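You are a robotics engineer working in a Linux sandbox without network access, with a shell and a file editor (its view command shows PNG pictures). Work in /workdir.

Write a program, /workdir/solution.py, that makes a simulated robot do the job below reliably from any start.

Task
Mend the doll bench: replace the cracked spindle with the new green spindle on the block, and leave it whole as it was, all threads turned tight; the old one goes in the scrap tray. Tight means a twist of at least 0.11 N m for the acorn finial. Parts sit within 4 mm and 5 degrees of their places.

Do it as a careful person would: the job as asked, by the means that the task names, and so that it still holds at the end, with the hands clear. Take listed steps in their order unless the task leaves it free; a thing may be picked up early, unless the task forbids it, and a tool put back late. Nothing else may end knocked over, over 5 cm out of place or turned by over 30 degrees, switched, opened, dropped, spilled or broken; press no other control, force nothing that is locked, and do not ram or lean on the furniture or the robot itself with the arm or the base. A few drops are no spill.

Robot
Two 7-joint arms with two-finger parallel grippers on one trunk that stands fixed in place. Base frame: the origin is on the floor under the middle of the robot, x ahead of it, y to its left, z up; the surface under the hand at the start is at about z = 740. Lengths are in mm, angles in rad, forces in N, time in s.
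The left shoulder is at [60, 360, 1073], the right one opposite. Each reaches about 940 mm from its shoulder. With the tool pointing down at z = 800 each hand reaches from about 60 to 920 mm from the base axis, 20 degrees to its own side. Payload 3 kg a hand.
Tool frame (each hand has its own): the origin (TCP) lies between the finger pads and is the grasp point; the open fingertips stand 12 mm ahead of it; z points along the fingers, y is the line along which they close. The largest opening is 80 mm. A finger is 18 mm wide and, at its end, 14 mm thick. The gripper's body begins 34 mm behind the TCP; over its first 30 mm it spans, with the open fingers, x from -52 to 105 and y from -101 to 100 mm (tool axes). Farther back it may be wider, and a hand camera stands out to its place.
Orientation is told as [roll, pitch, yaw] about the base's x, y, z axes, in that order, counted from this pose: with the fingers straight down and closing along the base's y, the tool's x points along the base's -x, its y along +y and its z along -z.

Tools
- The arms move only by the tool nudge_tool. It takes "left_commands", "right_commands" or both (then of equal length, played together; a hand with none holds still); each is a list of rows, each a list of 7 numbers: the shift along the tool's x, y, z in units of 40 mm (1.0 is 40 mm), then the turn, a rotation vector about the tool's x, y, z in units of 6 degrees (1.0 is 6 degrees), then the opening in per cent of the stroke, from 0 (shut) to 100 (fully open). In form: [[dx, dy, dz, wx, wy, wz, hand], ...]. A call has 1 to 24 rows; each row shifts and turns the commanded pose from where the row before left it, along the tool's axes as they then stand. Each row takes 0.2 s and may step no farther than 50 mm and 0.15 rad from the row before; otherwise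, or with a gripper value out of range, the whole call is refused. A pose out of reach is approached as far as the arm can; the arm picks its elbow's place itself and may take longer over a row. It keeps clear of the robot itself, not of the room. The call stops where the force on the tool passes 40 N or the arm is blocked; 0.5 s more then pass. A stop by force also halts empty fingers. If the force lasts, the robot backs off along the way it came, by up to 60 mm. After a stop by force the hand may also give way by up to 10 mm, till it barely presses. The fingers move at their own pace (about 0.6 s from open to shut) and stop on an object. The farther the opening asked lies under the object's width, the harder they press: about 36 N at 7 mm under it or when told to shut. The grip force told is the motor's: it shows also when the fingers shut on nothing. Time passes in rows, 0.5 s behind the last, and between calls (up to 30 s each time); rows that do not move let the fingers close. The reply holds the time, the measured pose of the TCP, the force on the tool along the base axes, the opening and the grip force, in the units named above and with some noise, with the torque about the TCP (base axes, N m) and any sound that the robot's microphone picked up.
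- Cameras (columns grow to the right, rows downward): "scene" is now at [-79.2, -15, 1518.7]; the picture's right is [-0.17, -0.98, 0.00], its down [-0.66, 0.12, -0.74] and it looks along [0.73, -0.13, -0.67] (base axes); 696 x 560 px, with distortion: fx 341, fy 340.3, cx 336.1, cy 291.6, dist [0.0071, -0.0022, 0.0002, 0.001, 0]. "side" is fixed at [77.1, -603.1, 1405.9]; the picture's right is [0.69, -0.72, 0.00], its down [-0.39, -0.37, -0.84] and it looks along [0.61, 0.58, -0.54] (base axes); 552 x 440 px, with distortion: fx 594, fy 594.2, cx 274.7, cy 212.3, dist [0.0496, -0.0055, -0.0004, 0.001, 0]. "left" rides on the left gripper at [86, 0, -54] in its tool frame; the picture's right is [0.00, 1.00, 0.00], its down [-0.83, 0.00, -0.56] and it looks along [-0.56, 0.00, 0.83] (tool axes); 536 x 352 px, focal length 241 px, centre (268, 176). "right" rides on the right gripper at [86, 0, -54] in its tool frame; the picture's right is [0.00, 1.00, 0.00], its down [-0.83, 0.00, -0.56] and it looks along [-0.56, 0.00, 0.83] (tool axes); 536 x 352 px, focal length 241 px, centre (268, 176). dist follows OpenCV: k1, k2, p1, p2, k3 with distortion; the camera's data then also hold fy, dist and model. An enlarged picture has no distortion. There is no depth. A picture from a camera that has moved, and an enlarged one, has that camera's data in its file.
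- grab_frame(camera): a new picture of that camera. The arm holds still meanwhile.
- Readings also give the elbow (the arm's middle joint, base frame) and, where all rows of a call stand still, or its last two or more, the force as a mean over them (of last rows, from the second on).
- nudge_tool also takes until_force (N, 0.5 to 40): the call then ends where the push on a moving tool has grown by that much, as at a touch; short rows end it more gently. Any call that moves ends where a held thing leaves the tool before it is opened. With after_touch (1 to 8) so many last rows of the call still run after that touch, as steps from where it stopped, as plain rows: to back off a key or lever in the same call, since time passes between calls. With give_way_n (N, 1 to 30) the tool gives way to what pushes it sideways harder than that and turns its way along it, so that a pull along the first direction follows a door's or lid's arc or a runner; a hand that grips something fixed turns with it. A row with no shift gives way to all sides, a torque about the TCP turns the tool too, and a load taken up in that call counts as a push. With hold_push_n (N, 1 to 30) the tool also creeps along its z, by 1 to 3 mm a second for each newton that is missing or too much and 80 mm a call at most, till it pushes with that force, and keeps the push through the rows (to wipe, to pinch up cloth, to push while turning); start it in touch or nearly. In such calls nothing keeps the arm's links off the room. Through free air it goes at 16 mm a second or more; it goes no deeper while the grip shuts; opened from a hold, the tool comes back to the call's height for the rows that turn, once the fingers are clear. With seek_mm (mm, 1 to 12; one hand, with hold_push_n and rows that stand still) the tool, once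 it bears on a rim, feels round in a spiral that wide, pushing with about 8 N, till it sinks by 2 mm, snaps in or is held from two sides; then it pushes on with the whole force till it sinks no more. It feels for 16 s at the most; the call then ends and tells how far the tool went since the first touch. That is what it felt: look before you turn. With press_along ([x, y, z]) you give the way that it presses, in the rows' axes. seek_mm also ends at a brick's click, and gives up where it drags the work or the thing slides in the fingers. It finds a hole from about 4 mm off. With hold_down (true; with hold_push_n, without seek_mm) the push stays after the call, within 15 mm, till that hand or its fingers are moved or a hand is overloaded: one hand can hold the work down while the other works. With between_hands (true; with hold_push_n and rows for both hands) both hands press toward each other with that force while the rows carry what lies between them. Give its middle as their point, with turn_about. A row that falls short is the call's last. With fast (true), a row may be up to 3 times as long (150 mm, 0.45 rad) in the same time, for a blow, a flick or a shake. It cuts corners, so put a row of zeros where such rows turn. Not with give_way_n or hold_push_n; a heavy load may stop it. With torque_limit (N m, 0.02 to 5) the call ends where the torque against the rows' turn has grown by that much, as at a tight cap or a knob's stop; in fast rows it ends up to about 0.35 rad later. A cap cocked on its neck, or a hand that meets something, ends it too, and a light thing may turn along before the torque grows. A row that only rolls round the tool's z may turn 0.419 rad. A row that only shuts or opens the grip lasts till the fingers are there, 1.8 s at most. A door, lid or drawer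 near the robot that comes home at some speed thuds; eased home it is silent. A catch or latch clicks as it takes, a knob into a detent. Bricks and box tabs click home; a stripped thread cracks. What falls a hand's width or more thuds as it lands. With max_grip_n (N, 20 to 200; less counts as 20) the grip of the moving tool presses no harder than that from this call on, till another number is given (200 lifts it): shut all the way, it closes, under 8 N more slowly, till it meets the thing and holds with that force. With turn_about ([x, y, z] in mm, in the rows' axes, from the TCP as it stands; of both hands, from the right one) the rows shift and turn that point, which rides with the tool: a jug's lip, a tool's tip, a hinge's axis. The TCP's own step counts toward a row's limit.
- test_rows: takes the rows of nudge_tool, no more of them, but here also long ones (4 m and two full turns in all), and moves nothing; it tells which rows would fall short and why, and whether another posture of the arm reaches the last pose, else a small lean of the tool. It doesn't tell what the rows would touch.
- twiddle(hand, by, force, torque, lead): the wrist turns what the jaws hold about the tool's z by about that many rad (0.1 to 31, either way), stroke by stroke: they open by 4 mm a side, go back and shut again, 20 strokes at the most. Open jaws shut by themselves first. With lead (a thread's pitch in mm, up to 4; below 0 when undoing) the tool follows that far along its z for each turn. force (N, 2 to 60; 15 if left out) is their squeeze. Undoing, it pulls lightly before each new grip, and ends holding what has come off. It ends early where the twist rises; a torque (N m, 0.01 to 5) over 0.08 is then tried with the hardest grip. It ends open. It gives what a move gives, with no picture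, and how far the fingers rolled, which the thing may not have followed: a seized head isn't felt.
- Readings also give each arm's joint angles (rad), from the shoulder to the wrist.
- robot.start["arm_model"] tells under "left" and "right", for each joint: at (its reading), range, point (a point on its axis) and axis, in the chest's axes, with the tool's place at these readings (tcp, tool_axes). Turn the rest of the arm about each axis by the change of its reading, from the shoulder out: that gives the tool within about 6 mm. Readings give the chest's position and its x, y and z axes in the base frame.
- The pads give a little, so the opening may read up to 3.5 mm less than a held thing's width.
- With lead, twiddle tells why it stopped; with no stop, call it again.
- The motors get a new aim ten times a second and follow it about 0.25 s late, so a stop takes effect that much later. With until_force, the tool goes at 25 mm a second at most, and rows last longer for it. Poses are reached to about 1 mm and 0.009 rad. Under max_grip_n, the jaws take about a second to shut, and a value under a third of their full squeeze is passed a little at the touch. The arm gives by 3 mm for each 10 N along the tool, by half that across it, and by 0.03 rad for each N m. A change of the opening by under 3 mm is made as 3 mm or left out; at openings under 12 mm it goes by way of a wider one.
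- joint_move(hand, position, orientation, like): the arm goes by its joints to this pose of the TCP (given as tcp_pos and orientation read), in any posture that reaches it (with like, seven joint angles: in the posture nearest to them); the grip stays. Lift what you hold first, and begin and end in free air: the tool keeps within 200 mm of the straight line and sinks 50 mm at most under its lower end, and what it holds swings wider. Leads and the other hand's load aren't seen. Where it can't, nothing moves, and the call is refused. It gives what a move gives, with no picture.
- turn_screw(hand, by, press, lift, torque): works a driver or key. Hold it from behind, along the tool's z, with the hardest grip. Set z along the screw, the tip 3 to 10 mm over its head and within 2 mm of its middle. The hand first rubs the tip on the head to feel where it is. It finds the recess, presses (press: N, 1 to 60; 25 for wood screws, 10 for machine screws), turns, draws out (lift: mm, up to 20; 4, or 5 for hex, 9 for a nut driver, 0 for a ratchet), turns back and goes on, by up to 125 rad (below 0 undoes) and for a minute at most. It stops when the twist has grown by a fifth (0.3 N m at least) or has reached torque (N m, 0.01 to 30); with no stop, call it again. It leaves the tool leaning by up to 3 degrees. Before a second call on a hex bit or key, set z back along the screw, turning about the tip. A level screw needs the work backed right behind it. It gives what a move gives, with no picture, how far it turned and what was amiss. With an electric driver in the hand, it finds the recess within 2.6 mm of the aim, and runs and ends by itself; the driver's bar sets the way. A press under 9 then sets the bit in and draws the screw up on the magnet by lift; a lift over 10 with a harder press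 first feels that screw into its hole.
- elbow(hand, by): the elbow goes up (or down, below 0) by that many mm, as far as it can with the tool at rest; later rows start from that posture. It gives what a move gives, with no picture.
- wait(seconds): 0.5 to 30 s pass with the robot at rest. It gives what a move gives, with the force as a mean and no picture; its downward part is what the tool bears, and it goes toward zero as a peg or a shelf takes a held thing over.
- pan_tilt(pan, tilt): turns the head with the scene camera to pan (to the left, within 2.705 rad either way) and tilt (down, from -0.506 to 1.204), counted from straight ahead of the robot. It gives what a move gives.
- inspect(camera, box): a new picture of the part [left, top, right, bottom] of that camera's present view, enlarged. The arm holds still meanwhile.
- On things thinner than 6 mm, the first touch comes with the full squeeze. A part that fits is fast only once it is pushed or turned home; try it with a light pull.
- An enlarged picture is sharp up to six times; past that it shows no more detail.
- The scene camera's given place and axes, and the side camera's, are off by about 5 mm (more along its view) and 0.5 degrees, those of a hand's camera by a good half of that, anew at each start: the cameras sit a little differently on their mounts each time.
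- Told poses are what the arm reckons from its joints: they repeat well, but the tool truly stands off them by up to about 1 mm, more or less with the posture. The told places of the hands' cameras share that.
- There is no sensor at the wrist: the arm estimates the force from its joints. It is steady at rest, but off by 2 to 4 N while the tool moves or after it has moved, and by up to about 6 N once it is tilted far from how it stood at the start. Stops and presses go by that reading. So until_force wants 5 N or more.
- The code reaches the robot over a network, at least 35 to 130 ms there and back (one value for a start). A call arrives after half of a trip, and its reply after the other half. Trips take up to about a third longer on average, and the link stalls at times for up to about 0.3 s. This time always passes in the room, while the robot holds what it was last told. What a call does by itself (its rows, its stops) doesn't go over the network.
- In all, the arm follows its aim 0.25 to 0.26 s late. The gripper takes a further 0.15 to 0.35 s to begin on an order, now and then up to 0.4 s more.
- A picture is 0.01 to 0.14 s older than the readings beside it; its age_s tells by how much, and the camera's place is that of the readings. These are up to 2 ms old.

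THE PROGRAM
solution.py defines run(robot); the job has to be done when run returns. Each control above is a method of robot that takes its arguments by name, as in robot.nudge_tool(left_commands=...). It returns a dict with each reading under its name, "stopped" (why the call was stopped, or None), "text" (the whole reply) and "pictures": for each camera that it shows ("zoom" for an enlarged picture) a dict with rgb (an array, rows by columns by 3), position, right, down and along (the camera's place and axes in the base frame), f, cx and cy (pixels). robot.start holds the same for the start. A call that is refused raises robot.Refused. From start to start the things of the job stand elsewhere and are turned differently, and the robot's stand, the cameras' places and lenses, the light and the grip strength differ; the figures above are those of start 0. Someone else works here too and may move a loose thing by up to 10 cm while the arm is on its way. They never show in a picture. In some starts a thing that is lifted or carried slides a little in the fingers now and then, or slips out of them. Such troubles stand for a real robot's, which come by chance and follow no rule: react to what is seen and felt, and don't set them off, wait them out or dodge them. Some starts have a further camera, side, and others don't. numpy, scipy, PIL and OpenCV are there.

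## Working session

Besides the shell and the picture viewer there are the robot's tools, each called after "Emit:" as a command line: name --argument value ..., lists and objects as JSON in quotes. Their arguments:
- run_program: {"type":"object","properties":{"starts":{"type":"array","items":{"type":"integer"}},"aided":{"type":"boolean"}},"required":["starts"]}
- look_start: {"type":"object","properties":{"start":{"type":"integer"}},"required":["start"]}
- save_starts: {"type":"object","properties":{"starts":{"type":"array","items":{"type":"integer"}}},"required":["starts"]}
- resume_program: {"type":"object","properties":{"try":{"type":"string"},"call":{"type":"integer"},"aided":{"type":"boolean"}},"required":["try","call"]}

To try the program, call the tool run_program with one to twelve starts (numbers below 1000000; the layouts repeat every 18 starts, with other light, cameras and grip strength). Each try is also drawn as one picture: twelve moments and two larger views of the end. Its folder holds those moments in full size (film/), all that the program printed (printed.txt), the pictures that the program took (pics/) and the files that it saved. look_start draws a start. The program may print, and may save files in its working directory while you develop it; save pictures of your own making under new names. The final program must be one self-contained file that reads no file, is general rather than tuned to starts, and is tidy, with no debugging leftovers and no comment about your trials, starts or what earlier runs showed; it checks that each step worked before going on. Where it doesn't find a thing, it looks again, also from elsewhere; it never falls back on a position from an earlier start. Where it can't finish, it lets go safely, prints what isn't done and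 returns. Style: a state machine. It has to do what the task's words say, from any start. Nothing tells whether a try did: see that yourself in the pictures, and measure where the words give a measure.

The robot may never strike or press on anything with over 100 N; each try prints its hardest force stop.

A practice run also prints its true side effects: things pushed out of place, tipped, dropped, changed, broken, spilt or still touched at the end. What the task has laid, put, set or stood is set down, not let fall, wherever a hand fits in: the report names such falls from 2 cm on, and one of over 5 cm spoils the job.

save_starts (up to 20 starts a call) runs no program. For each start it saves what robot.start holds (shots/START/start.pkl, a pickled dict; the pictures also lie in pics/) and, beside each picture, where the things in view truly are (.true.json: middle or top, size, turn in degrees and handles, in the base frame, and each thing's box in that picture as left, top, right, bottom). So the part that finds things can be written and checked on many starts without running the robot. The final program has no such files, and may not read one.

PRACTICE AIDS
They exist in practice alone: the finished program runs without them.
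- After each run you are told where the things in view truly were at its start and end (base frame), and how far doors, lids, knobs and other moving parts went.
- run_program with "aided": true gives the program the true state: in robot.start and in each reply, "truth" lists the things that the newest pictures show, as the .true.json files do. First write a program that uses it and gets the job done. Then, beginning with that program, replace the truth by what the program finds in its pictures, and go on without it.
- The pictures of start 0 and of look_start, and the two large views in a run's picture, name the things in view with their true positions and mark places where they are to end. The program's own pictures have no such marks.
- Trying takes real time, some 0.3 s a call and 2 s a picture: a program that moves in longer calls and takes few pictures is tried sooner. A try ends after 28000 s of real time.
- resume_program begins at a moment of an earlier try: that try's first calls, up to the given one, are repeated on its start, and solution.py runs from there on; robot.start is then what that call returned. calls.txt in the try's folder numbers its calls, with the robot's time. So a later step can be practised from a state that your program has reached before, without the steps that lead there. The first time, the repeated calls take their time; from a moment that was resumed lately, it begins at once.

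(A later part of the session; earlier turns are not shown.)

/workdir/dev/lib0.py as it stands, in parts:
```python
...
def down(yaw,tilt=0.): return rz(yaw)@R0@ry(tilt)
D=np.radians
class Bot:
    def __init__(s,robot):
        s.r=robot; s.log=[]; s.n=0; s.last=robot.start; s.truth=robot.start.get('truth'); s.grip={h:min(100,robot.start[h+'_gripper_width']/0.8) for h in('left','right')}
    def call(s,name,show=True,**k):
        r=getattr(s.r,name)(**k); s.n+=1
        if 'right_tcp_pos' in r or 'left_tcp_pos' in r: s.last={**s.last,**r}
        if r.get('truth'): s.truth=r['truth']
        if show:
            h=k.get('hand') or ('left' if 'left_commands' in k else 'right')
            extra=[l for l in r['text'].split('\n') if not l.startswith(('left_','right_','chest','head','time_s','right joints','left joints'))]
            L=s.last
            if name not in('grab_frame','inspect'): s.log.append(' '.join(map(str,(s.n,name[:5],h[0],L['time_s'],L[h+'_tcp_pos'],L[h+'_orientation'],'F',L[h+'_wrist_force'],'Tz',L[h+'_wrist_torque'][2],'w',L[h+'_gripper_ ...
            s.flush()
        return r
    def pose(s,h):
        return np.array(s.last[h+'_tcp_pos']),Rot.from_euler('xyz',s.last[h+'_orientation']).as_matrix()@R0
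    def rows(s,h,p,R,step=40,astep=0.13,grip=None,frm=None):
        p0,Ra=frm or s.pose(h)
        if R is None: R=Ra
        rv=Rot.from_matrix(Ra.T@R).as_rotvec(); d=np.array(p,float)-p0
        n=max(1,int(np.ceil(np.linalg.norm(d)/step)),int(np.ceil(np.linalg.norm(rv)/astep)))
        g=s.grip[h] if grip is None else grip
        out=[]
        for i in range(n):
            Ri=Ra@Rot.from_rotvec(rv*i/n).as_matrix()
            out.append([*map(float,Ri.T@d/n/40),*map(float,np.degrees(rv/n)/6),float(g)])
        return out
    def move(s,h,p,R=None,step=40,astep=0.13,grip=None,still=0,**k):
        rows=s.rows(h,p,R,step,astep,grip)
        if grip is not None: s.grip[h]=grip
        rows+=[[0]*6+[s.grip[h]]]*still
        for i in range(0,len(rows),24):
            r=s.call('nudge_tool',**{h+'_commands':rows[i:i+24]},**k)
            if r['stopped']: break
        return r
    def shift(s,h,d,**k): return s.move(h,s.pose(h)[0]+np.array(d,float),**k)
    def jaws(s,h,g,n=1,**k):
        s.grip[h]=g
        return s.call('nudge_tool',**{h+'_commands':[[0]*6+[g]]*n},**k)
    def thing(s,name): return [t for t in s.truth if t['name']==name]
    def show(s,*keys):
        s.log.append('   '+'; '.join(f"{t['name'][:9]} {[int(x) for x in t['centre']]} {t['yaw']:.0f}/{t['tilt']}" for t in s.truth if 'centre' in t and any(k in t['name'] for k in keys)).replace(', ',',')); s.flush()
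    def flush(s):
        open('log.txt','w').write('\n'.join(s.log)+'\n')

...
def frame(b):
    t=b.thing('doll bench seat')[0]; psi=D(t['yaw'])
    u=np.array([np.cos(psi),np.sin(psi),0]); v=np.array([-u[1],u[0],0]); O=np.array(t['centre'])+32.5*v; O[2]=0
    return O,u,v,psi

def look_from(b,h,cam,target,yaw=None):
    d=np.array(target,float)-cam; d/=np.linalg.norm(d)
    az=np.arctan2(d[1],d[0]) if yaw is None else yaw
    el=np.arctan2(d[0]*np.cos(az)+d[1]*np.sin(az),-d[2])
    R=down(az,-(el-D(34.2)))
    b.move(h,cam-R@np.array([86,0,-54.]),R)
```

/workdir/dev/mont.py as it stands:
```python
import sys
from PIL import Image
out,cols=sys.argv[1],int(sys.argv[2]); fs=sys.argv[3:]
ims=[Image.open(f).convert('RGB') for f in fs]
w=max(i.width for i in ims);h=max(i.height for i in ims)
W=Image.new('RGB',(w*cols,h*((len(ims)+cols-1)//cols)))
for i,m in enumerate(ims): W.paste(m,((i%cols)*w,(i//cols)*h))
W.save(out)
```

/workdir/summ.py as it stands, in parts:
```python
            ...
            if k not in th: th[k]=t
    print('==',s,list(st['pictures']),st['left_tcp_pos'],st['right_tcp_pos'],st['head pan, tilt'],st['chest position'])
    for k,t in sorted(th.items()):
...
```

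Emit:
run_program --starts '[8]' --aided true

```text
start 8: the program ran to its end; ended at 10 s after 12 calls; force stops 0; side effects: none; picture: runs/006_start8/film.png
truly, at the start (base frame, mm): doll bench seat middle [737.0, -203.0, 841.0], turned -99.0 degrees; green spindle middle [777.0, -157.0, 857.0], turned -99.0 degrees; green spindle middle [772.0, -191.0, 857.0], turned -99.0 degrees; green spindle middle [789.0, -402.0, 806.0], turned -69.0 degrees; green spindle middle [762.0, -258.0, 857.0], turned -99.0 degrees; spindle rail middle [769.0, -208.0, 907.0], turned -99.0 degrees; yellow crest board middle [769.0, -208.0, 933.0], turned -99.0 degrees; acorn finial middle [782.0, -121.0, 946.0], turned -99.0 degrees; acorn finial middle [756.0, -295.0, 946.0], turned -99.0 degrees; cracked spindle middle [767.0, -224.0, 857.0], turned -99.0 degrees; doll scrap top [707.0, 141.0, 744.0], turned -121.0 degrees
truly, at the end (base frame, mm): doll bench seat middle [737.0, -203.0, 841.0], turned -99.0 degrees; green spindle middle [777.0, -157.0, 857.0], turned -99.0 degrees; green spindle middle [772.0, -191.0, 857.0], turned -99.0 degrees; green spindle middle [789.0, -402.0, 806.0], turned -69.0 degrees; green spindle middle [762.0, -258.0, 857.0], turned -99.0 degrees; spindle rail middle [769.0, -208.0, 907.0], turned -99.0 degrees; yellow crest board middle [769.0, -208.0, 933.0], turned -99.0 degrees; acorn finial middle [782.0, -121.0, 946.0], turned -99.0 degrees; acorn finial middle [756.0, -295.0, 946.0], turned -99.0 degrees; cracked spindle middle [767.0, -224.0, 857.0], turned -99.0 degrees; doll scrap top [707.0, 141.0, 744.0], turned -121.0 degrees; block middle [799.0, -429.0, 752.0], turned -69.0 degrees; red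 jar middle [625.0, 470.0, 755.0], turned -90.0 degrees
```

```bash
cd /workdir; R=$(ls -d runs/* | tail -1); cat $R/log.txt; python3 dev/mont.py /tmp/a.png 3 $R/pics/*zoom.png; ls $R/pics | grep zoom.png
```

```text
1 nudge l 2.7 [449.5,419.9,1149.9] [-0.002,0.002,0.0] F [1.9,1.0,-0.4] Tz -0.03 w 80.1 0.2  
2 nudge r 4.7 [540.0,-172.5,1076.0] [-0.002,-0.822,-0.157] F [0.6,-1.5,1.7] Tz 0.4 w 80.1 0.1  
3 nudge r 6.2 [535.3,-171.2,940.6] [0.005,-0.972,-0.162] F [0.3,-1.7,1.2] Tz 0.54 w 80.1 0.1  
8 nudge r 8.5 [625.5,-401.4,1041.4] [-0.005,-0.9,0.009] F [0.3,-0.7,1.3] Tz 0.04 w 80.1 0.0  
9 nudge r 10.0 [624.1,-401.0,986.1] [-0.005,-0.918,0.004] F [-0.6,-1.0,2.5] Tz 0.25 w 80.1 0.1  ['right hand out of reach,approached as far as the arm can: row 2 (row 2: joint 1,6 at its end (1 is at the sh']
005_zoom.png
006_zoom.png
007_zoom.png
008_zoom.png
011_zoom.png
012_zoom.png
013_zoom.png
```

View /tmp/a.png

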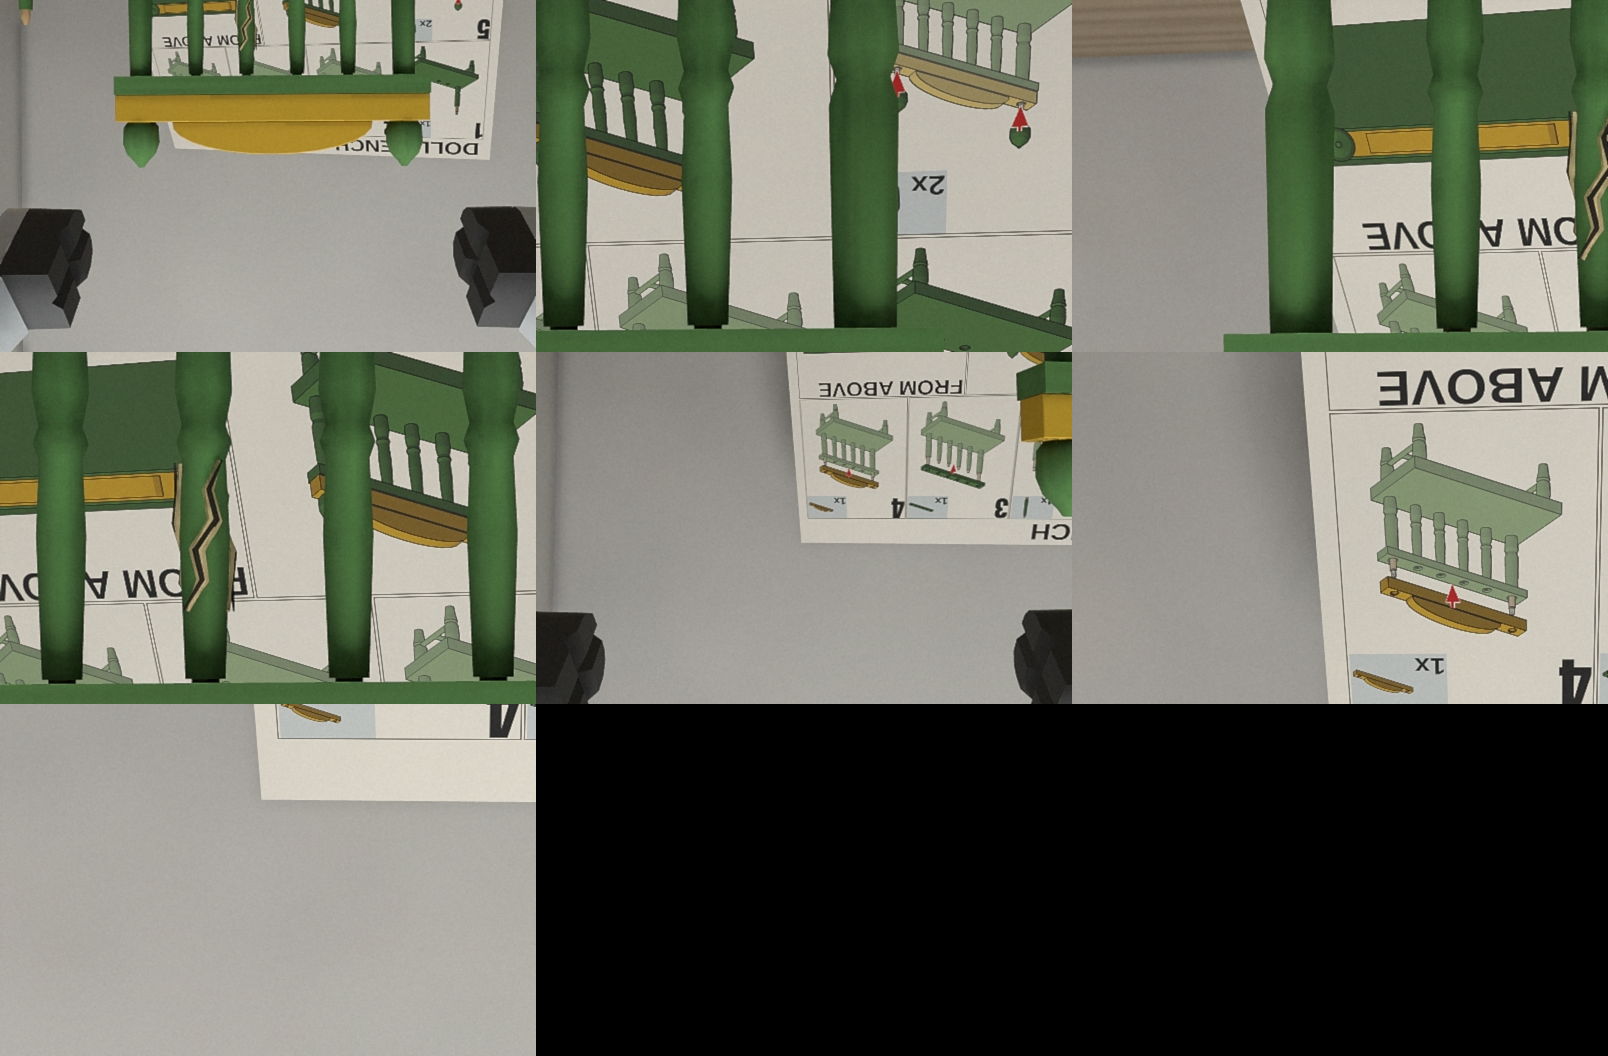

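```bash
cd /workdir; cat >> dev/lib0.py <<'E'
def zoom(b,h,pts,name):
    p,R=b.pose(h); c=p+R@np.array([86,0,-54.]); Q=(np.array(pts,float)-c)@R
    z=Q@[-0.5618,0,0.8273]; x=Q[:,1]/z*241.3+268; y=(Q@[-0.8273,0,-0.5618])/z*241.3+176
    box=[int(max(0,x.min())),int(max(0,y.min())),int(min(536,x.max()+1)),int(min(352,y.max()+1))]
    r=b.call('inspect',camera=h,box=box)
    pickle.dump(r['pictures']['zoom'],open(name+'.pkl','wb'))
E
cat > dev/e4.py <<'E'
def run(robot):
    b=Bot(robot)
    O,u,v,psi=frame(b)
    b.move('left',[450,420,1150])
    look_from(b,'right',O-330*v+1050*Z+60*u,O+1000*Z+60*u)
    look_from(b,'right',O-330*v+935*Z+60*u,O+935*Z+60*u)
    zoom(b,'right',[O+5*u+895*Z,O+112*u+968*Z],'a')
    zoom(b,'right',[O-115*u+725*Z-80*v,O+115*u+968*Z],'b')
    zoom(b,'right',[O+35*u+810*Z,O+112*u+905*Z],'c')
    pickle.dump((O,u,v),open('f.pkl','wb'))
E
cat > dev/rect.py <<'E'
import pickle,numpy as np,cv2
def rect(c,O,a,b,ar,br,s,grid=10):
    A,B=np.meshgrid(np.arange(ar[0],ar[1],1/s),np.arange(br[1],br[0],-1/s))
    P=O+A[...,None]*a+B[...,None]*b-c['position']
    z=P@c['along']; x=P@c['right']/z*c['f']+c['cx']; y=P@c['down']/z*c['f']+c['cy']
    w=cv2.remap(np.ascontiguousarray(c['rgb'][...,::-1]),x.astype('f4'),y.astype('f4'),cv2.INTER_CUBIC)
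    o=w.copy()
    for k in range(int(np.ceil(ar[0]/grid))*grid,ar[1],grid):
        X=int((k-ar[0])*s); cv2.line(o,(X,0),(X,9999),(255,0,255),1); cv2.putText(w,str(k),(X+1,10),0,0.35,(0,0,255))
    for k in range(int(np.ceil(br[0]/grid))*grid,br[1],grid):
        Y=int((br[1]-k)*s); cv2.line(o,(0,Y),(9999,Y),(255,0,255),1); cv2.putText(w,str(k),(1,Y-1),0,0.35,(0,0,255))
    return cv2.addWeighted(w,0.7,o,0.3,0)
def hs(ims):
    h=max(i.shape[0] for i in ims); return np.hstack([np.pad(i,((0,h-i.shape[0]),(0,4),(0,0))) for i in ims])
E
cat dev/lib0.py dev/e4.py > solution.py
```

```text
(no output)
```

Emit:
run_program --starts '[8]' --aided true

```text
start 8: the program ran to its end; ended at 6 s after 6 calls; force stops 0; side effects: none; picture: runs/007_start8/film.png
truly, at the start (base frame, mm): doll bench seat middle [737.0, -203.0, 841.0], turned -99.0 degrees; green spindle middle [777.0, -157.0, 857.0], turned -99.0 degrees; green spindle middle [772.0, -191.0, 857.0], turned -99.0 degrees; green spindle middle [789.0, -402.0, 806.0], turned -69.0 degrees; green spindle middle [762.0, -258.0, 857.0], turned -99.0 degrees; spindle rail middle [769.0, -208.0, 907.0], turned -99.0 degrees; yellow crest board middle [769.0, -208.0, 933.0], turned -99.0 degrees; acorn finial middle [782.0, -121.0, 946.0], turned -99.0 degrees; acorn finial middle [756.0, -295.0, 946.0], turned -99.0 degrees; cracked spindle middle [767.0, -224.0, 857.0], turned -99.0 degrees; doll scrap top [707.0, 141.0, 744.0], turned -121.0 degrees
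truly, at the end (base frame, mm): doll bench seat middle [737.0, -203.0, 841.0], turned -99.0 degrees; green spindle middle [777.0, -157.0, 857.0], turned -99.0 degrees; green spindle middle [772.0, -191.0, 857.0], turned -99.0 degrees; green spindle middle [789.0, -402.0, 806.0], turned -69.0 degrees; green spindle middle [762.0, -258.0, 857.0], turned -99.0 degrees; spindle rail middle [769.0, -208.0, 907.0], turned -99.0 degrees; yellow crest board middle [769.0, -208.0, 933.0], turned -99.0 degrees; acorn finial middle [782.0, -121.0, 946.0], turned -99.0 degrees; acorn finial middle [756.0, -295.0, 946.0], turned -99.0 degrees; cracked spindle middle [767.0, -224.0, 857.0], turned -99.0 degrees; doll scrap top [707.0, 141.0, 744.0], turned -121.0 degrees; block middle [799.0, -429.0, 752.0], turned -69.0 degrees; red jar middle [625.0, 470.0, 755.0], turned -90.0 degrees
```

```bash
cd /workdir; R=$(ls -d runs/* | tail -1); python3 - $R <<'E'
import sys; sys.path.insert(0,'dev')
from rect import *
R=sys.argv[1]+'/'; L=lambda n:pickle.load(open(R+n+'.pkl','rb'))
O,u,v=L('f'); Z=np.array([0,0,1.])
cv2.imwrite('/tmp/a.png',hs([rect(L('a'),O,u,Z,(5,112),(893,970),7),rect(L('c'),O,u,Z,(40,105),(808,905),5.5),rect(L('b'),O-68*v,u,Z,(50,115),(730,830),5)]))
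E
```

```text
(no output)
```

View /tmp/a.png

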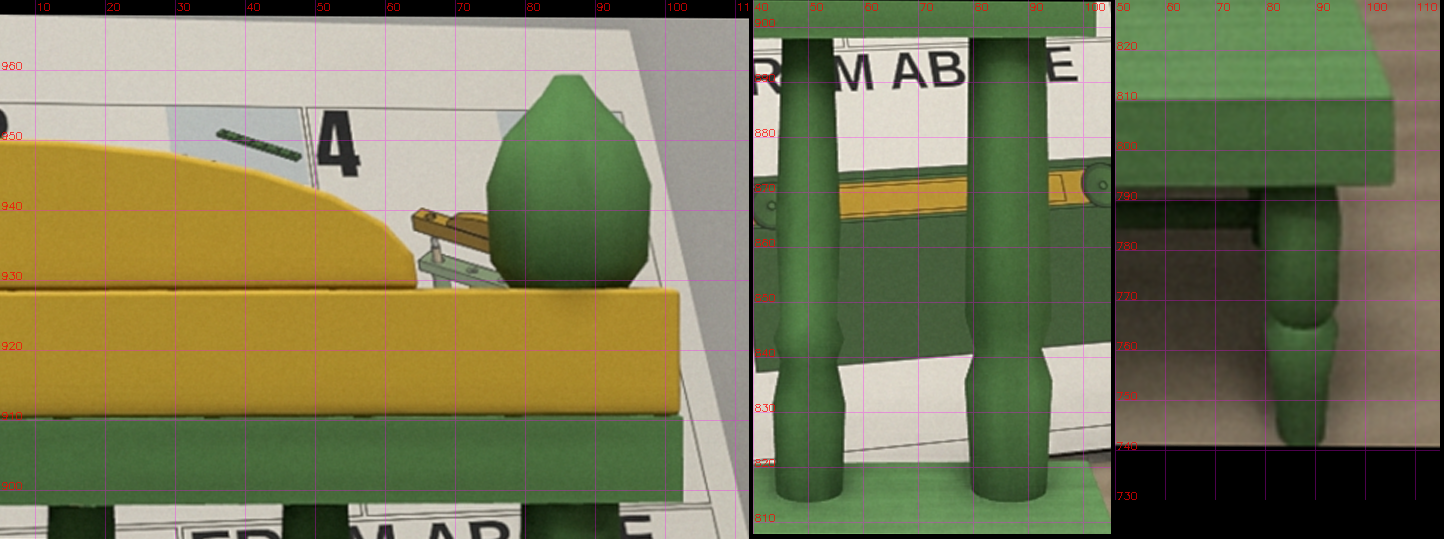

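```bash
cd /workdir; python3 - <<'E'
s=open('dev/lib0.py').read()
s=s.replace("s.r=robot;","s.r=robot; s.cmd={'left':None,'right':None};")
s=s.replace("        if r.get('truth')","        if name in('twiddle','joint_move') or k.get('hold_push_n') or k.get('give_way_n') or r['stopped'] or 'out of reach' in r['text']: s.cmd[k.get('hand') or ('left' if 'left_commands' in k else 'right')]=None; s.lost=True\n        else: s.lost=False\n        if r.get('truth')")
s=s.replace("p0,Ra=frm or s.pose(h)","p0,Ra=frm or s.aim(h)")
s=s.replace("    def rows(","    def aim(s,h): return s.cmd[h] or s.pose(h)\n    def rows(")
s=s.replace("        rows=s.rows(h,p,R,step,astep,grip)\n","        if R is None: R=s.aim(h)[1]\n        rows=s.rows(h,p,R,step,astep,grip)\n")
s=s.replace("            if r['stopped']: break\n","            if s.lost: break\n        else: s.cmd[h]=(np.array(p,float),R)\n")
s=s.replace("s.move(h,s.pose(h)[0]+","s.move(h,s.aim(h)[0]+")
open('dev/lib0.py','w').write(s)
E
cat > dev/e5.py <<'E'
def run(robot):
    b=Bot(robot)
    O,u,v,psi=frame(b)
    b.move('left',[450,420,1150])
    th=psi+np.pi
    A=O+88*u
    b.move('right',A+1000*Z,down(th-D(42)),grip=42)
    b.move('right',A+948*Z)
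    for i in range(4):
        b.jaws('right',0,max_grip_n=20)
        b.move('right',A+948*Z,down(th+D(42)),astep=0.15)
        b.jaws('right',42)
        b.call('grab_frame',camera='right'); b.show('seat','acorn')
        O,u,v,psi=frame(b);th=psi+np.pi;A=O+88*u
        b.move('right',A+948*Z,down(th-D(42)),astep=0.4)
E
cat dev/lib0.py dev/e5.py > solution.py
```

```text
(no output)
```

Emit:
run_program --starts '[9]' --aided true

```text
start 9: the program ran to its end; ended at 32 s after 23 calls; force stops 0; side effects: none; picture: runs/008_start9/film.png
truly, at the start (base frame, mm): doll bench seat middle [558.0, -110.0, 841.0], turned -121.0 degrees; green spindle middle [612.0, -83.0, 857.0], turned -121.0 degrees; green spindle middle [595.0, -112.0, 857.0], turned -121.0 degrees; green spindle middle [588.0, -417.0, 806.0], turned -102.0 degrees; green spindle middle [560.0, -170.0, 857.0], turned -121.0 degrees; spindle rail middle [586.0, -127.0, 907.0], turned -121.0 degrees; yellow crest board middle [586.0, -127.0, 933.0], turned -121.0 degrees; acorn finial middle [631.0, -51.0, 946.0], turned -121.0 degrees; acorn finial middle [541.0, -202.0, 946.0], turned -121.0 degrees; cracked spindle middle [577.0, -141.0, 857.0], turned -121.0 degrees; doll scrap top [625.0, 142.0, 744.0], turned -80.0 degrees; scrap tray middle [625.0, 142.0, 756.0], turned -80.0 degrees
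truly, at the end (base frame, mm): doll bench seat middle [556.0, -110.0, 841.0], turned -121.0 degrees; green spindle middle [610.0, -83.0, 857.0], turned -121.0 degrees; green spindle middle [593.0, -112.0, 857.0], turned -121.0 degrees; green spindle middle [588.0, -417.0, 806.0], turned -102.0 degrees; green spindle middle [558.0, -170.0, 857.0], turned -121.0 degrees; spindle rail middle [584.0, -126.0, 907.0], turned -121.0 degrees; yellow crest board middle [584.0, -126.0, 933.0], turned -121.0 degrees; acorn finial middle [629.0, -51.0, 946.0], turned -121.0 degrees; acorn finial middle [539.0, -202.0, 947.0], turned -144.0 degrees; cracked spindle middle [575.0, -141.0, 857.0], turned -121.0 degrees; doll scrap top [625.0, 142.0, 744.0], turned -80.0 degrees; leaflet middle [799.0, -199.0, 873.0], turned -98.0 degrees; block middle [582.0, -444.0, 752.0], turned -102.0 degrees; red jar middle [475.0, 420.0, 755.0], turned -90.0 degrees; scrap tray middle [625.0, 142.0, 756.0], turned -80.0 degrees; blue jar middle [575.0, 410.0, 755.0], turned -90.0 degrees
truly, parts that move: kit box inner wall turns from 90 (shut) to 0 (open) degrees: -0 at the start, -0 to -0 on the way, -0 at the end; kit box left front ear turns from 90 (shut) to 0 (open) degrees: -0 at the start, -0 to -0 on the way, -0 at the end; kit box wall top turns from 90 (shut) to 0 (open) degrees: -0 at the start, -0 to -0 on the way, -0 at the end
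```

```bash
cd /workdir; R=$(ls -d runs/* | tail -1); cat $R/log.txt | tail -n +3
```

```text
3 nudge r 5.5 [540.4,-202.1,948.1] [0.002,0.002,0.295] F [-0.3,0.6,0.5] Tz 0.23 w 33.6 0.1  
4 nudge r 7.1 [540.5,-202.1,948.1] [0.002,0.002,0.295] F [0.2,0.8,0.2] Tz 0.14 w 23.1 16.6  
5 nudge r 9.6 [540.0,-202.2,948.4] [0.002,0.002,1.765] F [0.4,0.3,0.0] Tz 0.42 w 23.1 16.4  
6 nudge r 10.8 [540.0,-202.2,948.3] [0.004,0.002,1.765] F [-0.1,1.1,0.0] Tz 0.4 w 34.0 0.2  
   doll benc [558,-110,841] -121/0; acorn fin [631,-51,946] -121/0; acorn fin [540,-202,947] -37/0
8 nudge r 12.2 [540.2,-202.6,948.4] [0.002,0.0,0.288] F [0.7,-1.0,1.1] Tz 0.09 w 34.0 0.0  
9 nudge r 13.7 [540.0,-202.5,948.5] [0.0,0.0,0.299] F [-0.1,-0.7,4.1] Tz 0.14 w 22.9 21.0  
10 nudge r 16.3 [540.2,-202.6,948.7] [0.0,-0.001,1.763] F [-0.2,-0.9,3.2] Tz 0.37 w 22.9 20.9  
11 nudge r 17.4 [540.1,-202.6,947.8] [0.0,-0.001,1.763] F [0.2,0.5,1.0] Tz 0.42 w 33.8 0.1  
   doll benc [557,-110,841] -121/0; acorn fin [630,-51,946] -121/0; acorn fin [540,-202,947] 48/0
13 nudge r 18.9 [539.6,-202.9,948.2] [-0.002,-0.004,0.29] F [0.0,0.5,0.8] Tz 0.23 w 33.8 0.2  
14 nudge r 20.4 [539.2,-202.7,948.1] [0.0,0.003,0.298] F [0.0,0.5,1.0] Tz 0.25 w 22.9 17.1  
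15 nudge r 23.0 [538.9,-202.2,948.3] [0.002,0.003,1.766] F [1.3,0.0,0.5] Tz 0.07 w 22.9 17.3  
16 nudge r 24.1 [538.9,-202.2,948.3] [0.002,0.003,1.766] F [0.5,-0.2,0.5] Tz 0.05 w 33.8 0.0  
   doll benc [557,-109,841] -121/0; acorn fin [630,-51,946] -121/0; acorn fin [539,-202,947] 132/0
18 nudge r 25.5 [539.1,-202.0,948.3] [0.0,0.002,0.288] F [-0.7,0.1,0.2] Tz 0.26 w 33.8 0.1  
19 nudge r 27.3 [539.2,-201.0,948.2] [0.0,0.002,0.297] F [-1.0,1.1,0.2] Tz 0.2 w 22.7 20.3  
20 nudge r 29.9 [539.3,-201.5,948.4] [0.0,-0.004,1.764] F [-1.2,-0.1,3.3] Tz 0.21 w 22.7 20.5  
21 nudge r 31.0 [539.3,-201.5,947.6] [0.002,-0.004,1.764] F [-0.4,0.2,0.9] Tz 0.2 w 33.6 0.1  
   doll benc [556,-110,841] -121/0; acorn fin [629,-51,946] -121/0; acorn fin [539,-202,947] -144/0
23 nudge r 32.4 [538.5,-202.3,947.9] [-0.002,-0.003,0.291] F [-0.1,-0.2,0.3] Tz 0.15 w 33.6 0.0  
```

```bash
cd /workdir; cat >> dev/lib0.py <<'E'
def stroke(b,h,ang,dz=0.,op=42,n=1,**k):
    w=-np.degrees(ang)/4/6
    rows=([[0]*6+[0]]+[[0,0,0,0,0,w,0]]*4+[[0]*6+[0]]+[[0]*6+[op]]+[[0,0,0,0,0,-w,op]]*4+[[0,0,-dz/40,0,0,0,op]])*n
    c=b.aim(h); b.grip[h]=op
    r=b.call('nudge_tool',**{h+'_commands':rows},**k)
    if not b.lost: b.cmd[h]=(c[0]+Z*dz*n,c[1])
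    return r
E
cat > dev/e5.py <<'E'
def run(robot):
    b=Bot(robot)
    O,u,v,psi=frame(b)
    b.move('left',[450,420,1150])
    th=psi+np.pi
    A=O+88*u
    b.move('right',A+1000*Z,down(th-D(45)),grip=42)
    b.move('right',A+948*Z)
    for i in range(18):
        stroke(b,'right',D(90),n=2,max_grip_n=20)
        b.call('grab_frame',camera='right'); 
        t=min(b.thing('acorn finial'),key=lambda t:np.linalg.norm(np.array(t['centre'][:2])-A[:2]))
        b.log.append(f"  > {i} {t['centre']} {t['yaw']} {t['tilt']} {t['foot_top_z']} {b.thing('doll bench seat')[0]['yaw']}");b.flush()
        if t['centre'][2]<930: break
        b.move('right',A+(t['centre'][2]+1.5)*Z,down(th-D(45)))
E
cat dev/lib0.py dev/e5.py > solution.py
```

```text
(no output)
```

Emit:
run_program --starts '[9]' --aided true

```text
start 9: the program ran to its end; ended at 166 s after 57 calls; force stops 0; side effects: none; picture: runs/009_start9/film.png
truly, at the start (base frame, mm): doll bench seat middle [558.0, -110.0, 841.0], turned -121.0 degrees; green spindle middle [612.0, -83.0, 857.0], turned -121.0 degrees; green spindle middle [595.0, -112.0, 857.0], turned -121.0 degrees; green spindle middle [588.0, -417.0, 806.0], turned -102.0 degrees; green spindle middle [560.0, -170.0, 857.0], turned -121.0 degrees; spindle rail middle [586.0, -127.0, 907.0], turned -121.0 degrees; yellow crest board middle [586.0, -127.0, 933.0], turned -121.0 degrees; acorn finial middle [631.0, -51.0, 946.0], turned -121.0 degrees; acorn finial middle [541.0, -202.0, 946.0], turned -121.0 degrees; cracked spindle middle [577.0, -141.0, 857.0], turned -121.0 degrees; doll scrap top [625.0, 142.0, 744.0], turned -80.0 degrees; scrap tray middle [625.0, 142.0, 756.0], turned -80.0 degrees
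truly, at the end (base frame, mm): doll bench seat middle [557.0, -110.0, 841.0], turned -120.0 degrees; green spindle middle [611.0, -82.0, 857.0], turned -120.0 degrees; green spindle middle [594.0, -112.0, 857.0], turned -120.0 degrees; green spindle middle [588.0, -417.0, 806.0], turned -102.0 degrees; green spindle middle [559.0, -170.0, 857.0], turned -120.0 degrees; spindle rail middle [585.0, -126.0, 907.0], turned -120.0 degrees; yellow crest board middle [585.0, -126.0, 933.0], turned -120.0 degrees; acorn finial middle [629.0, -50.0, 946.0], turned -120.0 degrees; acorn finial middle [540.0, -202.0, 952.0], turned -111.0 degrees; cracked spindle middle [576.0, -141.0, 857.0], turned -120.0 degrees; doll scrap top [625.0, 142.0, 744.0], turned -80.0 degrees; leaflet middle [799.0, -199.0, 873.0], turned -98.0 degrees; block middle [582.0, -444.0, 752.0], turned -102.0 degrees; red jar middle [475.0, 420.0, 755.0], turned -90.0 degrees; scrap tray middle [625.0, 142.0, 756.0], turned -80.0 degrees; blue jar middle [575.0, 410.0, 755.0], turned -90.0 degrees
truly, parts that move: kit box inner wall turns from 90 (shut) to 0 (open) degrees: -0 at the start, -0 to -0 on the way, -0 at the end; kit box left front ear turns from 90 (shut) to 0 (open) degrees: -0 at the start, -0 to -0 on the way, -0 at the end; kit box wall top turns from 90 (shut) to 0 (open) degrees: -0 at the start, -0 to -0 on the way, -0 at the end
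```

```bash
cd /workdir; R=$(ls -d runs/* | tail -1); grep '>' $R/log.txt; grep -v '>' $R/log.txt | grep -v '  $'; tail -3 $R/calls.txt
```

```text
  > 0 [540.0, -203.0, 947.0] 60.0 0 [931.0, 962.0] -121.0
  > 1 [540.0, -203.0, 947.0] -120.0 0 [932.0, 963.0] -121.0
  > 2 [540.0, -202.0, 948.0] 61.0 0 [932.0, 963.0] -121.0
  > 3 [540.0, -203.0, 948.0] -118.0 0 [933.0, 964.0] -121.0
  > 4 [540.0, -202.0, 949.0] 63.0 0 [933.0, 964.0] -121.0
  > 5 [540.0, -203.0, 949.0] -116.0 0 [934.0, 965.0] -121.0
  > 6 [540.0, -202.0, 950.0] 65.0 0 [934.0, 965.0] -121.0
  > 7 [540.0, -202.0, 950.0] -115.0 0 [935.0, 966.0] -121.0
  > 8 [540.0, -202.0, 951.0] 65.0 0 [935.0, 966.0] -120.0
  > 9 [540.0, -202.0, 951.0] -114.0 0 [936.0, 967.0] -121.0
  > 10 [541.0, -202.0, 952.0] 67.0 0 [936.0, 967.0] -120.0
  > 11 [540.0, -202.0, 952.0] -113.0 0 [937.0, 968.0] -120.0
  > 12 [540.0, -202.0, 952.0] 67.0 0 [937.0, 968.0] -120.0
  > 13 [540.0, -202.0, 952.0] -113.0 0 [937.0, 968.0] -120.0
  > 14 [540.0, -202.0, 952.0] 68.0 0 [937.0, 968.0] -120.0
  > 15 [540.0, -202.0, 952.0] -112.0 0 [937.0, 968.0] -120.0
  > 16 [541.0, -203.0, 952.0] 68.0 0 [937.0, 968.0] -120.0
  > 17 [540.0, -202.0, 952.0] -111.0 0 [937.0, 968.0] -120.0
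55 164.9 s nudge_tool
56 165.0 s grab_frame
57 165.7 s nudge_tool
```

```bash
cd /workdir; cat >> dev/lib0.py <<'E'
def acorn(b,A,tag=''):
    b.call('grab_frame',camera='right')
    t=min(b.thing('acorn finial'),key=lambda t:np.linalg.norm(np.array(t['centre'][:2])-A[:2])); s=b.thing('doll bench seat')[0]
    b.log.append(f"  > {tag} {t['centre']} rel {(t['yaw']-s['yaw']+180)%360-180} tilt {t['tilt']} bench {s['yaw']} Tz {b.last['right_wrist_torque'][2]}");b.flush()
E
cat > dev/e6.py <<'E'
def run(robot):
    b=Bot(robot)
    O,u,v,psi=frame(b)
    b.move('left',[450,420,1150])
    th=psi+np.pi
    A=O+88*u
    b.move('right',A+1000*Z,down(th+D(30)),grip=42)
    b.move('right',A+948*Z)
    b.jaws('right',0,max_grip_n=20)
    for a in (25,20,10,0,-10,0,10,20,30,40,50,60,40,30,20,10,0,-10):
        b.move('right',A+948*Z,down(th+D(a)),astep=0.05)
        acorn(b,A,a)
    b.jaws('right',42)
E
cat dev/lib0.py dev/e6.py > solution.py
```

```text
(no output)
```

Emit:
run_program --starts '[9,10,4]' --aided true

```text
start 9: the program ran to its end; ended at 34 s after 41 calls; force stops 0; side effects: none; picture: runs/010_start9/film.png
truly, at the start (base frame, mm): doll bench seat middle [558.0, -110.0, 841.0], turned -121.0 degrees; green spindle middle [612.0, -83.0, 857.0], turned -121.0 degrees; green spindle middle [595.0, -112.0, 857.0], turned -121.0 degrees; green spindle middle [588.0, -417.0, 806.0], turned -102.0 degrees; green spindle middle [560.0, -170.0, 857.0], turned -121.0 degrees; spindle rail middle [586.0, -127.0, 907.0], turned -121.0 degrees; yellow crest board middle [586.0, -127.0, 933.0], turned -121.0 degrees; acorn finial middle [631.0, -51.0, 946.0], turned -121.0 degrees; acorn finial middle [541.0, -202.0, 946.0], turned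 -121.0 degrees; cracked spindle middle [577.0, -141.0, 857.0], turned -121.0 degrees; doll scrap top [625.0, 142.0, 744.0], turned -80.0 degrees; scrap tray middle [625.0, 142.0, 756.0], turned -80.0 degrees
truly, at the end (base frame, mm): doll bench seat middle [579.0, -117.0, 841.0], turned -135.0 degrees; green spindle middle [639.0, -104.0, 857.0], turned -135.0 degrees; green spindle middle [614.0, -128.0, 857.0], turned -135.0 degrees; green spindle middle [588.0, -417.0, 806.0], turned -102.0 degrees; green spindle middle [566.0, -176.0, 857.0], turned -135.0 degrees; spindle rail middle [602.0, -140.0, 907.0], turned -135.0 degrees; yellow crest board middle [602.0, -140.0, 933.0], turned -136.0 degrees; acorn finial middle [665.0, -78.0, 946.0], turned -135.0 degrees; acorn finial middle [540.0, -202.0, 946.0], turned -146.0 degrees; cracked spindle middle [590.0, -152.0, 857.0], turned -135.0 degrees; doll scrap top [625.0, 142.0, 744.0], turned -80.0 degrees; leaflet middle [799.0, -199.0, 873.0], turned -98.0 degrees; block middle [582.0, -444.0, 752.0], turned -102.0 degrees; red jar middle [475.0, 420.0, 755.0], turned -90.0 degrees; scrap tray middle [625.0, 142.0, 756.0], turned -80.0 degrees; blue jar middle [575.0, 410.0, 755.0], turned -90.0 degrees
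truly, parts that move: kit box inner wall turns from 90 (shut) to 0 (open) degrees: -0 at the start, -0 to -0 on the way, -0 at the end; kit box left front ear turns from 90 (shut) to 0 (open) degrees: -0 at the start, -0 to -0 on the way, -0 at the end; kit box wall top turns from 90 (shut) to 0 (open) degrees: -0 at the start, -0 to -0 on the way, -0 at the end

start 10: the program ran to its end; ended at 36 s after 41 calls; force stops 0; side effects: none; picture: runs/010_start10/film.png
truly, at the start (base frame, mm): doll bench seat middle [597.0, -136.0, 841.0], turned -117.0 degrees; green spindle middle [649.0, -105.0, 857.0], turned -117.0 degrees; green spindle middle [634.0, -135.0, 857.0], turned -117.0 degrees; green spindle middle [509.0, -316.0, 806.0], turned -69.0 degrees; green spindle middle [603.0, -196.0, 857.0], turned -117.0 degrees; spindle rail middle [626.0, -150.0, 907.0], turned -117.0 degrees; yellow crest board middle [626.0, -150.0, 933.0], turned -117.0 degrees; acorn finial middle [666.0, -72.0, 946.0], turned -117.0 degrees; acorn finial middle [586.0, -229.0, 946.0], turned -117.0 degrees; cracked spindle middle [619.0, -166.0, 857.0], turned -117.0 degrees; doll scrap top [576.0, 98.0, 744.0], turned -48.0 degrees; scrap tray middle [576.0, 98.0, 756.0], turned -48.0 degrees; block middle [519.0, -342.0, 752.0], turned -69.0 degrees
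truly, at the end (base frame, mm): doll bench seat middle [618.0, -140.0, 841.0], turned -130.0 degrees; green spindle middle [675.0, -122.0, 857.0], turned -130.0 degrees; green spindle middle [654.0, -148.0, 857.0], turned -130.0 degrees; green spindle middle [509.0, -316.0, 806.0], turned -69.0 degrees; green spindle middle [610.0, -200.0, 857.0], turned -130.0 degrees; spindle rail middle [643.0, -161.0, 907.0], turned -130.0 degrees; yellow crest board middle [643.0, -161.0, 933.0], turned -130.0 degrees; acorn finial middle [699.0, -94.0, 946.0], turned -130.0 degrees; acorn finial middle [586.0, -229.0, 946.0], turned -140.0 degrees; cracked spindle middle [632.0, -174.0, 857.0], turned -130.0 degrees; doll scrap top [576.0, 98.0, 744.0], turned -48.0 degrees; block middle [519.0, -342.0, 752.0], turned -69.0 degrees; leaflet middle [834.0, -176.0, 873.0], turned -81.0 degrees; scrap tray middle [576.0, 98.0, 756.0], turned -48.0 degrees; red jar middle [475.0, 520.0, 755.0], turned -90.0 degrees; blue jar middle [575.0, 510.0, 755.0], turned -90.0 degrees

start 4: the program ran to its end; ended at 42 s after 41 calls; force stops 0; side effects: none; picture: runs/010_start4/film.png
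truly, at the start (base frame, mm): doll bench seat middle [595.0, -128.0, 841.0], turned -34.0 degrees; green spindle middle [571.0, -72.0, 857.0], turned -34.0 degrees; green spindle middle [599.0, -92.0, 857.0], turned -34.0 degrees; green spindle middle [539.0, -293.0, 806.0], turned -78.0 degrees; green spindle middle [655.0, -130.0, 857.0], turned -34.0 degrees; spindle rail middle [613.0, -101.0, 907.0], turned -34.0 degrees; yellow crest board middle [613.0, -101.0, 933.0], turned -34.0 degrees; acorn finial middle [541.0, -51.0, 946.0], turned -34.0 degrees; acorn finial middle [686.0, -151.0, 946.0], turned -34.0 degrees; cracked spindle middle [627.0, -111.0, 857.0], turned -34.0 degrees; doll scrap top [571.0, 107.0, 744.0], turned 154.0 degrees; block middle [545.0, -320.0, 752.0], turned -78.0 degrees; scrap tray middle [571.0, 107.0, 756.0], turned 154.0 degrees
truly, at the end (base frame, mm): doll bench seat middle [597.0, -113.0, 841.0], turned -45.0 degrees; green spindle middle [584.0, -54.0, 857.0], turned -45.0 degrees; green spindle middle [608.0, -78.0, 857.0], turned -45.0 degrees; green spindle middle [539.0, -293.0, 806.0], turned -78.0 degrees; green spindle middle [656.0, -126.0, 857.0], turned -45.0 degrees; spindle rail middle [620.0, -90.0, 907.0], turned -45.0 degrees; yellow crest board middle [620.0, -90.0, 933.0], turned -45.0 degrees; acorn finial middle [558.0, -28.0, 946.0], turned -45.0 degrees; acorn finial middle [682.0, -153.0, 946.0], turned -56.0 degrees; cracked spindle middle [632.0, -102.0, 857.0], turned -45.0 degrees; doll scrap top [571.0, 107.0, 744.0], turned 154.0 degrees; leaflet middle [910.0, -135.0, 873.0], turned -95.0 degrees; block middle [545.0, -320.0, 752.0], turned -78.0 degrees; scrap tray middle [571.0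, 107.0, 756.0], turned 154.0 degrees; red jar middle [525.0, 520.0, 755.0], turned -90.0 degrees; blue jar middle [625.0, 510.0, 755.0], turned -90.0 degrees
```

```bash
cd /workdir; for R in $(ls -d runs/* | tail -3); do grep '>' $R/log.txt | sed 's/\[.*\]//; s/tilt 0//; s/  */ /g' > /tmp/$(basename $R).txt; done; paste /tmp/01[012]_start*.txt; ls -ld --time-style=full-iso runs/01[012]*/film.png
```

```text
 > 25 rel -2.0 bench -117.0 Tz 0.23	 > 25 rel -2.0 bench -34.0 Tz 0.12	 > 25 rel -3.0 bench -121.0 Tz 0.15
 > 20 rel -4.0 bench -117.0 Tz 0.17	 > 20 rel -2.0 bench -34.0 Tz 0.19	 > 20 rel -6.0 bench -121.0 Tz 0.37
 > 10 rel -6.0 bench -117.0 Tz 0.31	 > 10 rel -5.0 bench -34.0 Tz 0.19	 > 10 rel -10.0 bench -121.0 Tz 0.13
 > 0 rel -11.0 bench -118.0 Tz 0.24	 > 0 rel -10.0 tilt 2 bench -37.0 Tz 0.1	 > 0 rel -12.0 bench -124.0 Tz 0.42
 > -10 rel -12.0 bench -126.0 Tz 0.3	 > -10 rel -11.0 tilt 3 bench -44.0 Tz -0.04	 > -10 rel -13.0 bench -133.0 Tz 0.18
 > 0 rel -10.0 bench -126.0 Tz 0.08	 > 0 rel -11.0 bench -40.0 Tz -0.03	 > 0 rel -9.0 bench -131.0 Tz 0.15
 > 10 rel -1.0 bench -125.0 Tz -0.07	 > 10 rel -11.0 tilt 1 bench -32.0 Tz 0.1	 > 10 rel 1.0 bench -131.0 Tz 0.31
 > 20 rel 9.0 bench -125.0 Tz 0.1	 > 20 rel -10.0 tilt 1 bench -24.0 Tz -0.07	 > 20 rel 12.0 bench -131.0 Tz 0.34
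 > 30 rel 19.0 bench -125.0 Tz 0.08	 > 30 rel -8.0 bench -17.0 Tz 0.01	 > 30 rel 21.0 bench -131.0 Tz 0.31
 > 40 rel 29.0 bench -125.0 Tz 0.02	 > 40 rel 2.0 bench -17.0 Tz -0.05	 > 40 rel 32.0 bench -132.0 Tz 0.18
 > 50 rel 34.0 bench -119.0 Tz -0.05	 > 50 rel 12.0 bench -17.0 Tz 0.02	 > 50 rel 38.0 bench -127.0 Tz -0.02
 > 60 rel 37.0 bench -112.0 Tz 0.0	 > 60 rel 22.0 bench -17.0 Tz 0.08	 > 60 rel 39.0 bench -118.0 Tz 0.07
 > 40 rel 17.0 bench -112.0 Tz 0.17	 > 40 rel 5.0 bench -17.0 Tz 0.07	 > 40 rel 18.0 bench -117.0 Tz 0.23
 > 30 rel 8.0 bench -112.0 Tz 0.16	 > 30 rel -2.0 bench -18.0 Tz 0.09	 > 30 rel 8.0 bench -117.0 Tz 0.15
 > 20 rel -1.0 bench -112.0 Tz 0.07	 > 20 rel -7.0 tilt 1 bench -20.0 Tz 0.26	 > 20 rel -2.0 bench -117.0 Tz -0.01
 > 10 rel -9.0 bench -112.0 Tz 0.2	 > 10 rel -11.0 tilt 1 bench -26.0 Tz 0.14	 > 10 rel -10.0 bench -117.0 Tz 0.2
 > 0 rel -10.0 bench -120.0 Tz 0.16	 > 0 rel -10.0 tilt 2 bench -36.0 Tz 0.15	 > 0 rel -10.0 bench -126.0 Tz 0.27
 > -10 rel -10.0 bench -130.0 Tz 0.31	 > -10 rel -11.0 tilt 2 bench -45.0 Tz 0.21	 > -10 rel -11.0 bench -135.0 Tz 0.15
-rw-r--r-- 1 agent agent  989087 1970-01-01 00:00:00.000000000 +0000 runs/010_start10/film.png
-rw-r--r-- 1 agent agent  946013 1970-01-01 00:00:00.000000000 +0000 runs/010_start4/film.png
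-rw-r--r-- 1 agent agent 1010136 1970-01-01 00:00:00.000000000 +0000 runs/010_start9/film.png
```

```bash
cd /workdir; cat > dev/e7.py <<'E'
def run(robot):
    b=Bot(robot)
    O,u,v,psi=frame(b)
    P=O-60*u-52*v
    az=D(-40)
    Rl=down(az,D(-45))
    b.move('left',P+950*Z-120*np.array([np.cos(az),np.sin(az),0]),Rl,grip=30)
    b.move('left',P+850*Z)
    b.shift('left',[0,0,-40],step=5,until_force=6)
    b.jaws('left',30,3,hold_push_n=20,hold_down=True,press_along=(Rl.T@-Z).tolist())
    th=psi+np.pi
    A=O+88*u
    b.move('right',A+1000*Z,down(th+D(20)),grip=42)
    b.move('right',A+948*Z)
    b.jaws('right',0,max_grip_n=20)
    for a in (40,30,20,10,0,-10,-20,-30,-42):
        b.move('right',A+948*Z,down(th+D(a)),astep=0.05)
        acorn(b,A,(a,round(np.degrees(b.last['right_orientation'][2]-th),1),b.last['right_finger_force']))
    for k in range(3):
        b.jaws('right',42); b.move('right',A+948*Z,down(th+D(40)))
        b.jaws('right',0,max_grip_n=(20,200,200)[k])
        for a in (30,15,0,-20,-40):
            b.move('right',A+948*Z,down(th+D(a)),astep=0.05)
            acorn(b,A,(a,round(np.degrees(b.last['right_orientation'][2]-th),1),b.last['right_finger_force']))
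    b.jaws('right',42)
E
cat dev/lib0.py dev/e7.py > solution.py
```

```text
(no output)
```

Emit:
run_program --starts '[9]' --aided true

```text
start 9: the program ran to its end; ended at 70 s after 65 calls; force stops 0; side effects: doll seat is still touched; picture: runs/011_start9/film.png
truly, at the start (base frame, mm): doll bench seat middle [558.0, -110.0, 841.0], turned -121.0 degrees; green spindle middle [612.0, -83.0, 857.0], turned -121.0 degrees; green spindle middle [595.0, -112.0, 857.0], turned -121.0 degrees; green spindle middle [588.0, -417.0, 806.0], turned -102.0 degrees; green spindle middle [560.0, -170.0, 857.0], turned -121.0 degrees; spindle rail middle [586.0, -127.0, 907.0], turned -121.0 degrees; yellow crest board middle [586.0, -127.0, 933.0], turned -121.0 degrees; acorn finial middle [631.0, -51.0, 946.0], turned -121.0 degrees; acorn finial middle [541.0, -202.0, 946.0], turned -121.0 degrees; cracked spindle middle [577.0, -141.0, 857.0], turned -121.0 degrees; doll scrap top [625.0, 142.0, 744.0], turned -80.0 degrees; scrap tray middle [625.0, 142.0, 756.0], turned -80.0 degrees
truly, at the end (base frame, mm): doll bench seat middle [558.0, -110.0, 841.0], turned -121.0 degrees; green spindle middle [612.0, -83.0, 857.0], turned -121.0 degrees; green spindle middle [595.0, -112.0, 857.0], turned -121.0 degrees; green spindle middle [588.0, -417.0, 806.0], turned -102.0 degrees; green spindle middle [560.0, -170.0, 857.0], turned -121.0 degrees; spindle rail middle [586.0, -127.0, 907.0], turned -121.0 degrees; yellow crest board middle [586.0, -127.0, 933.0], turned -121.0 degrees; acorn finial middle [631.0, -51.0, 946.0], turned -121.0 degrees; acorn finial middle [541.0, -202.0, 946.0], turned -150.0 degrees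; cracked spindle middle [577.0, -141.0, 857.0], turned -121.0 degrees; doll scrap top [625.0, 142.0, 744.0], turned -80.0 degrees; scrap tray middle [625.0, 142.0, 756.0], turned -80.0 degrees; leaflet middle [799.0, -199.0, 873.0], turned -98.0 degrees; block middle [582.0, -444.0, 752.0], turned -102.0 degrees
```

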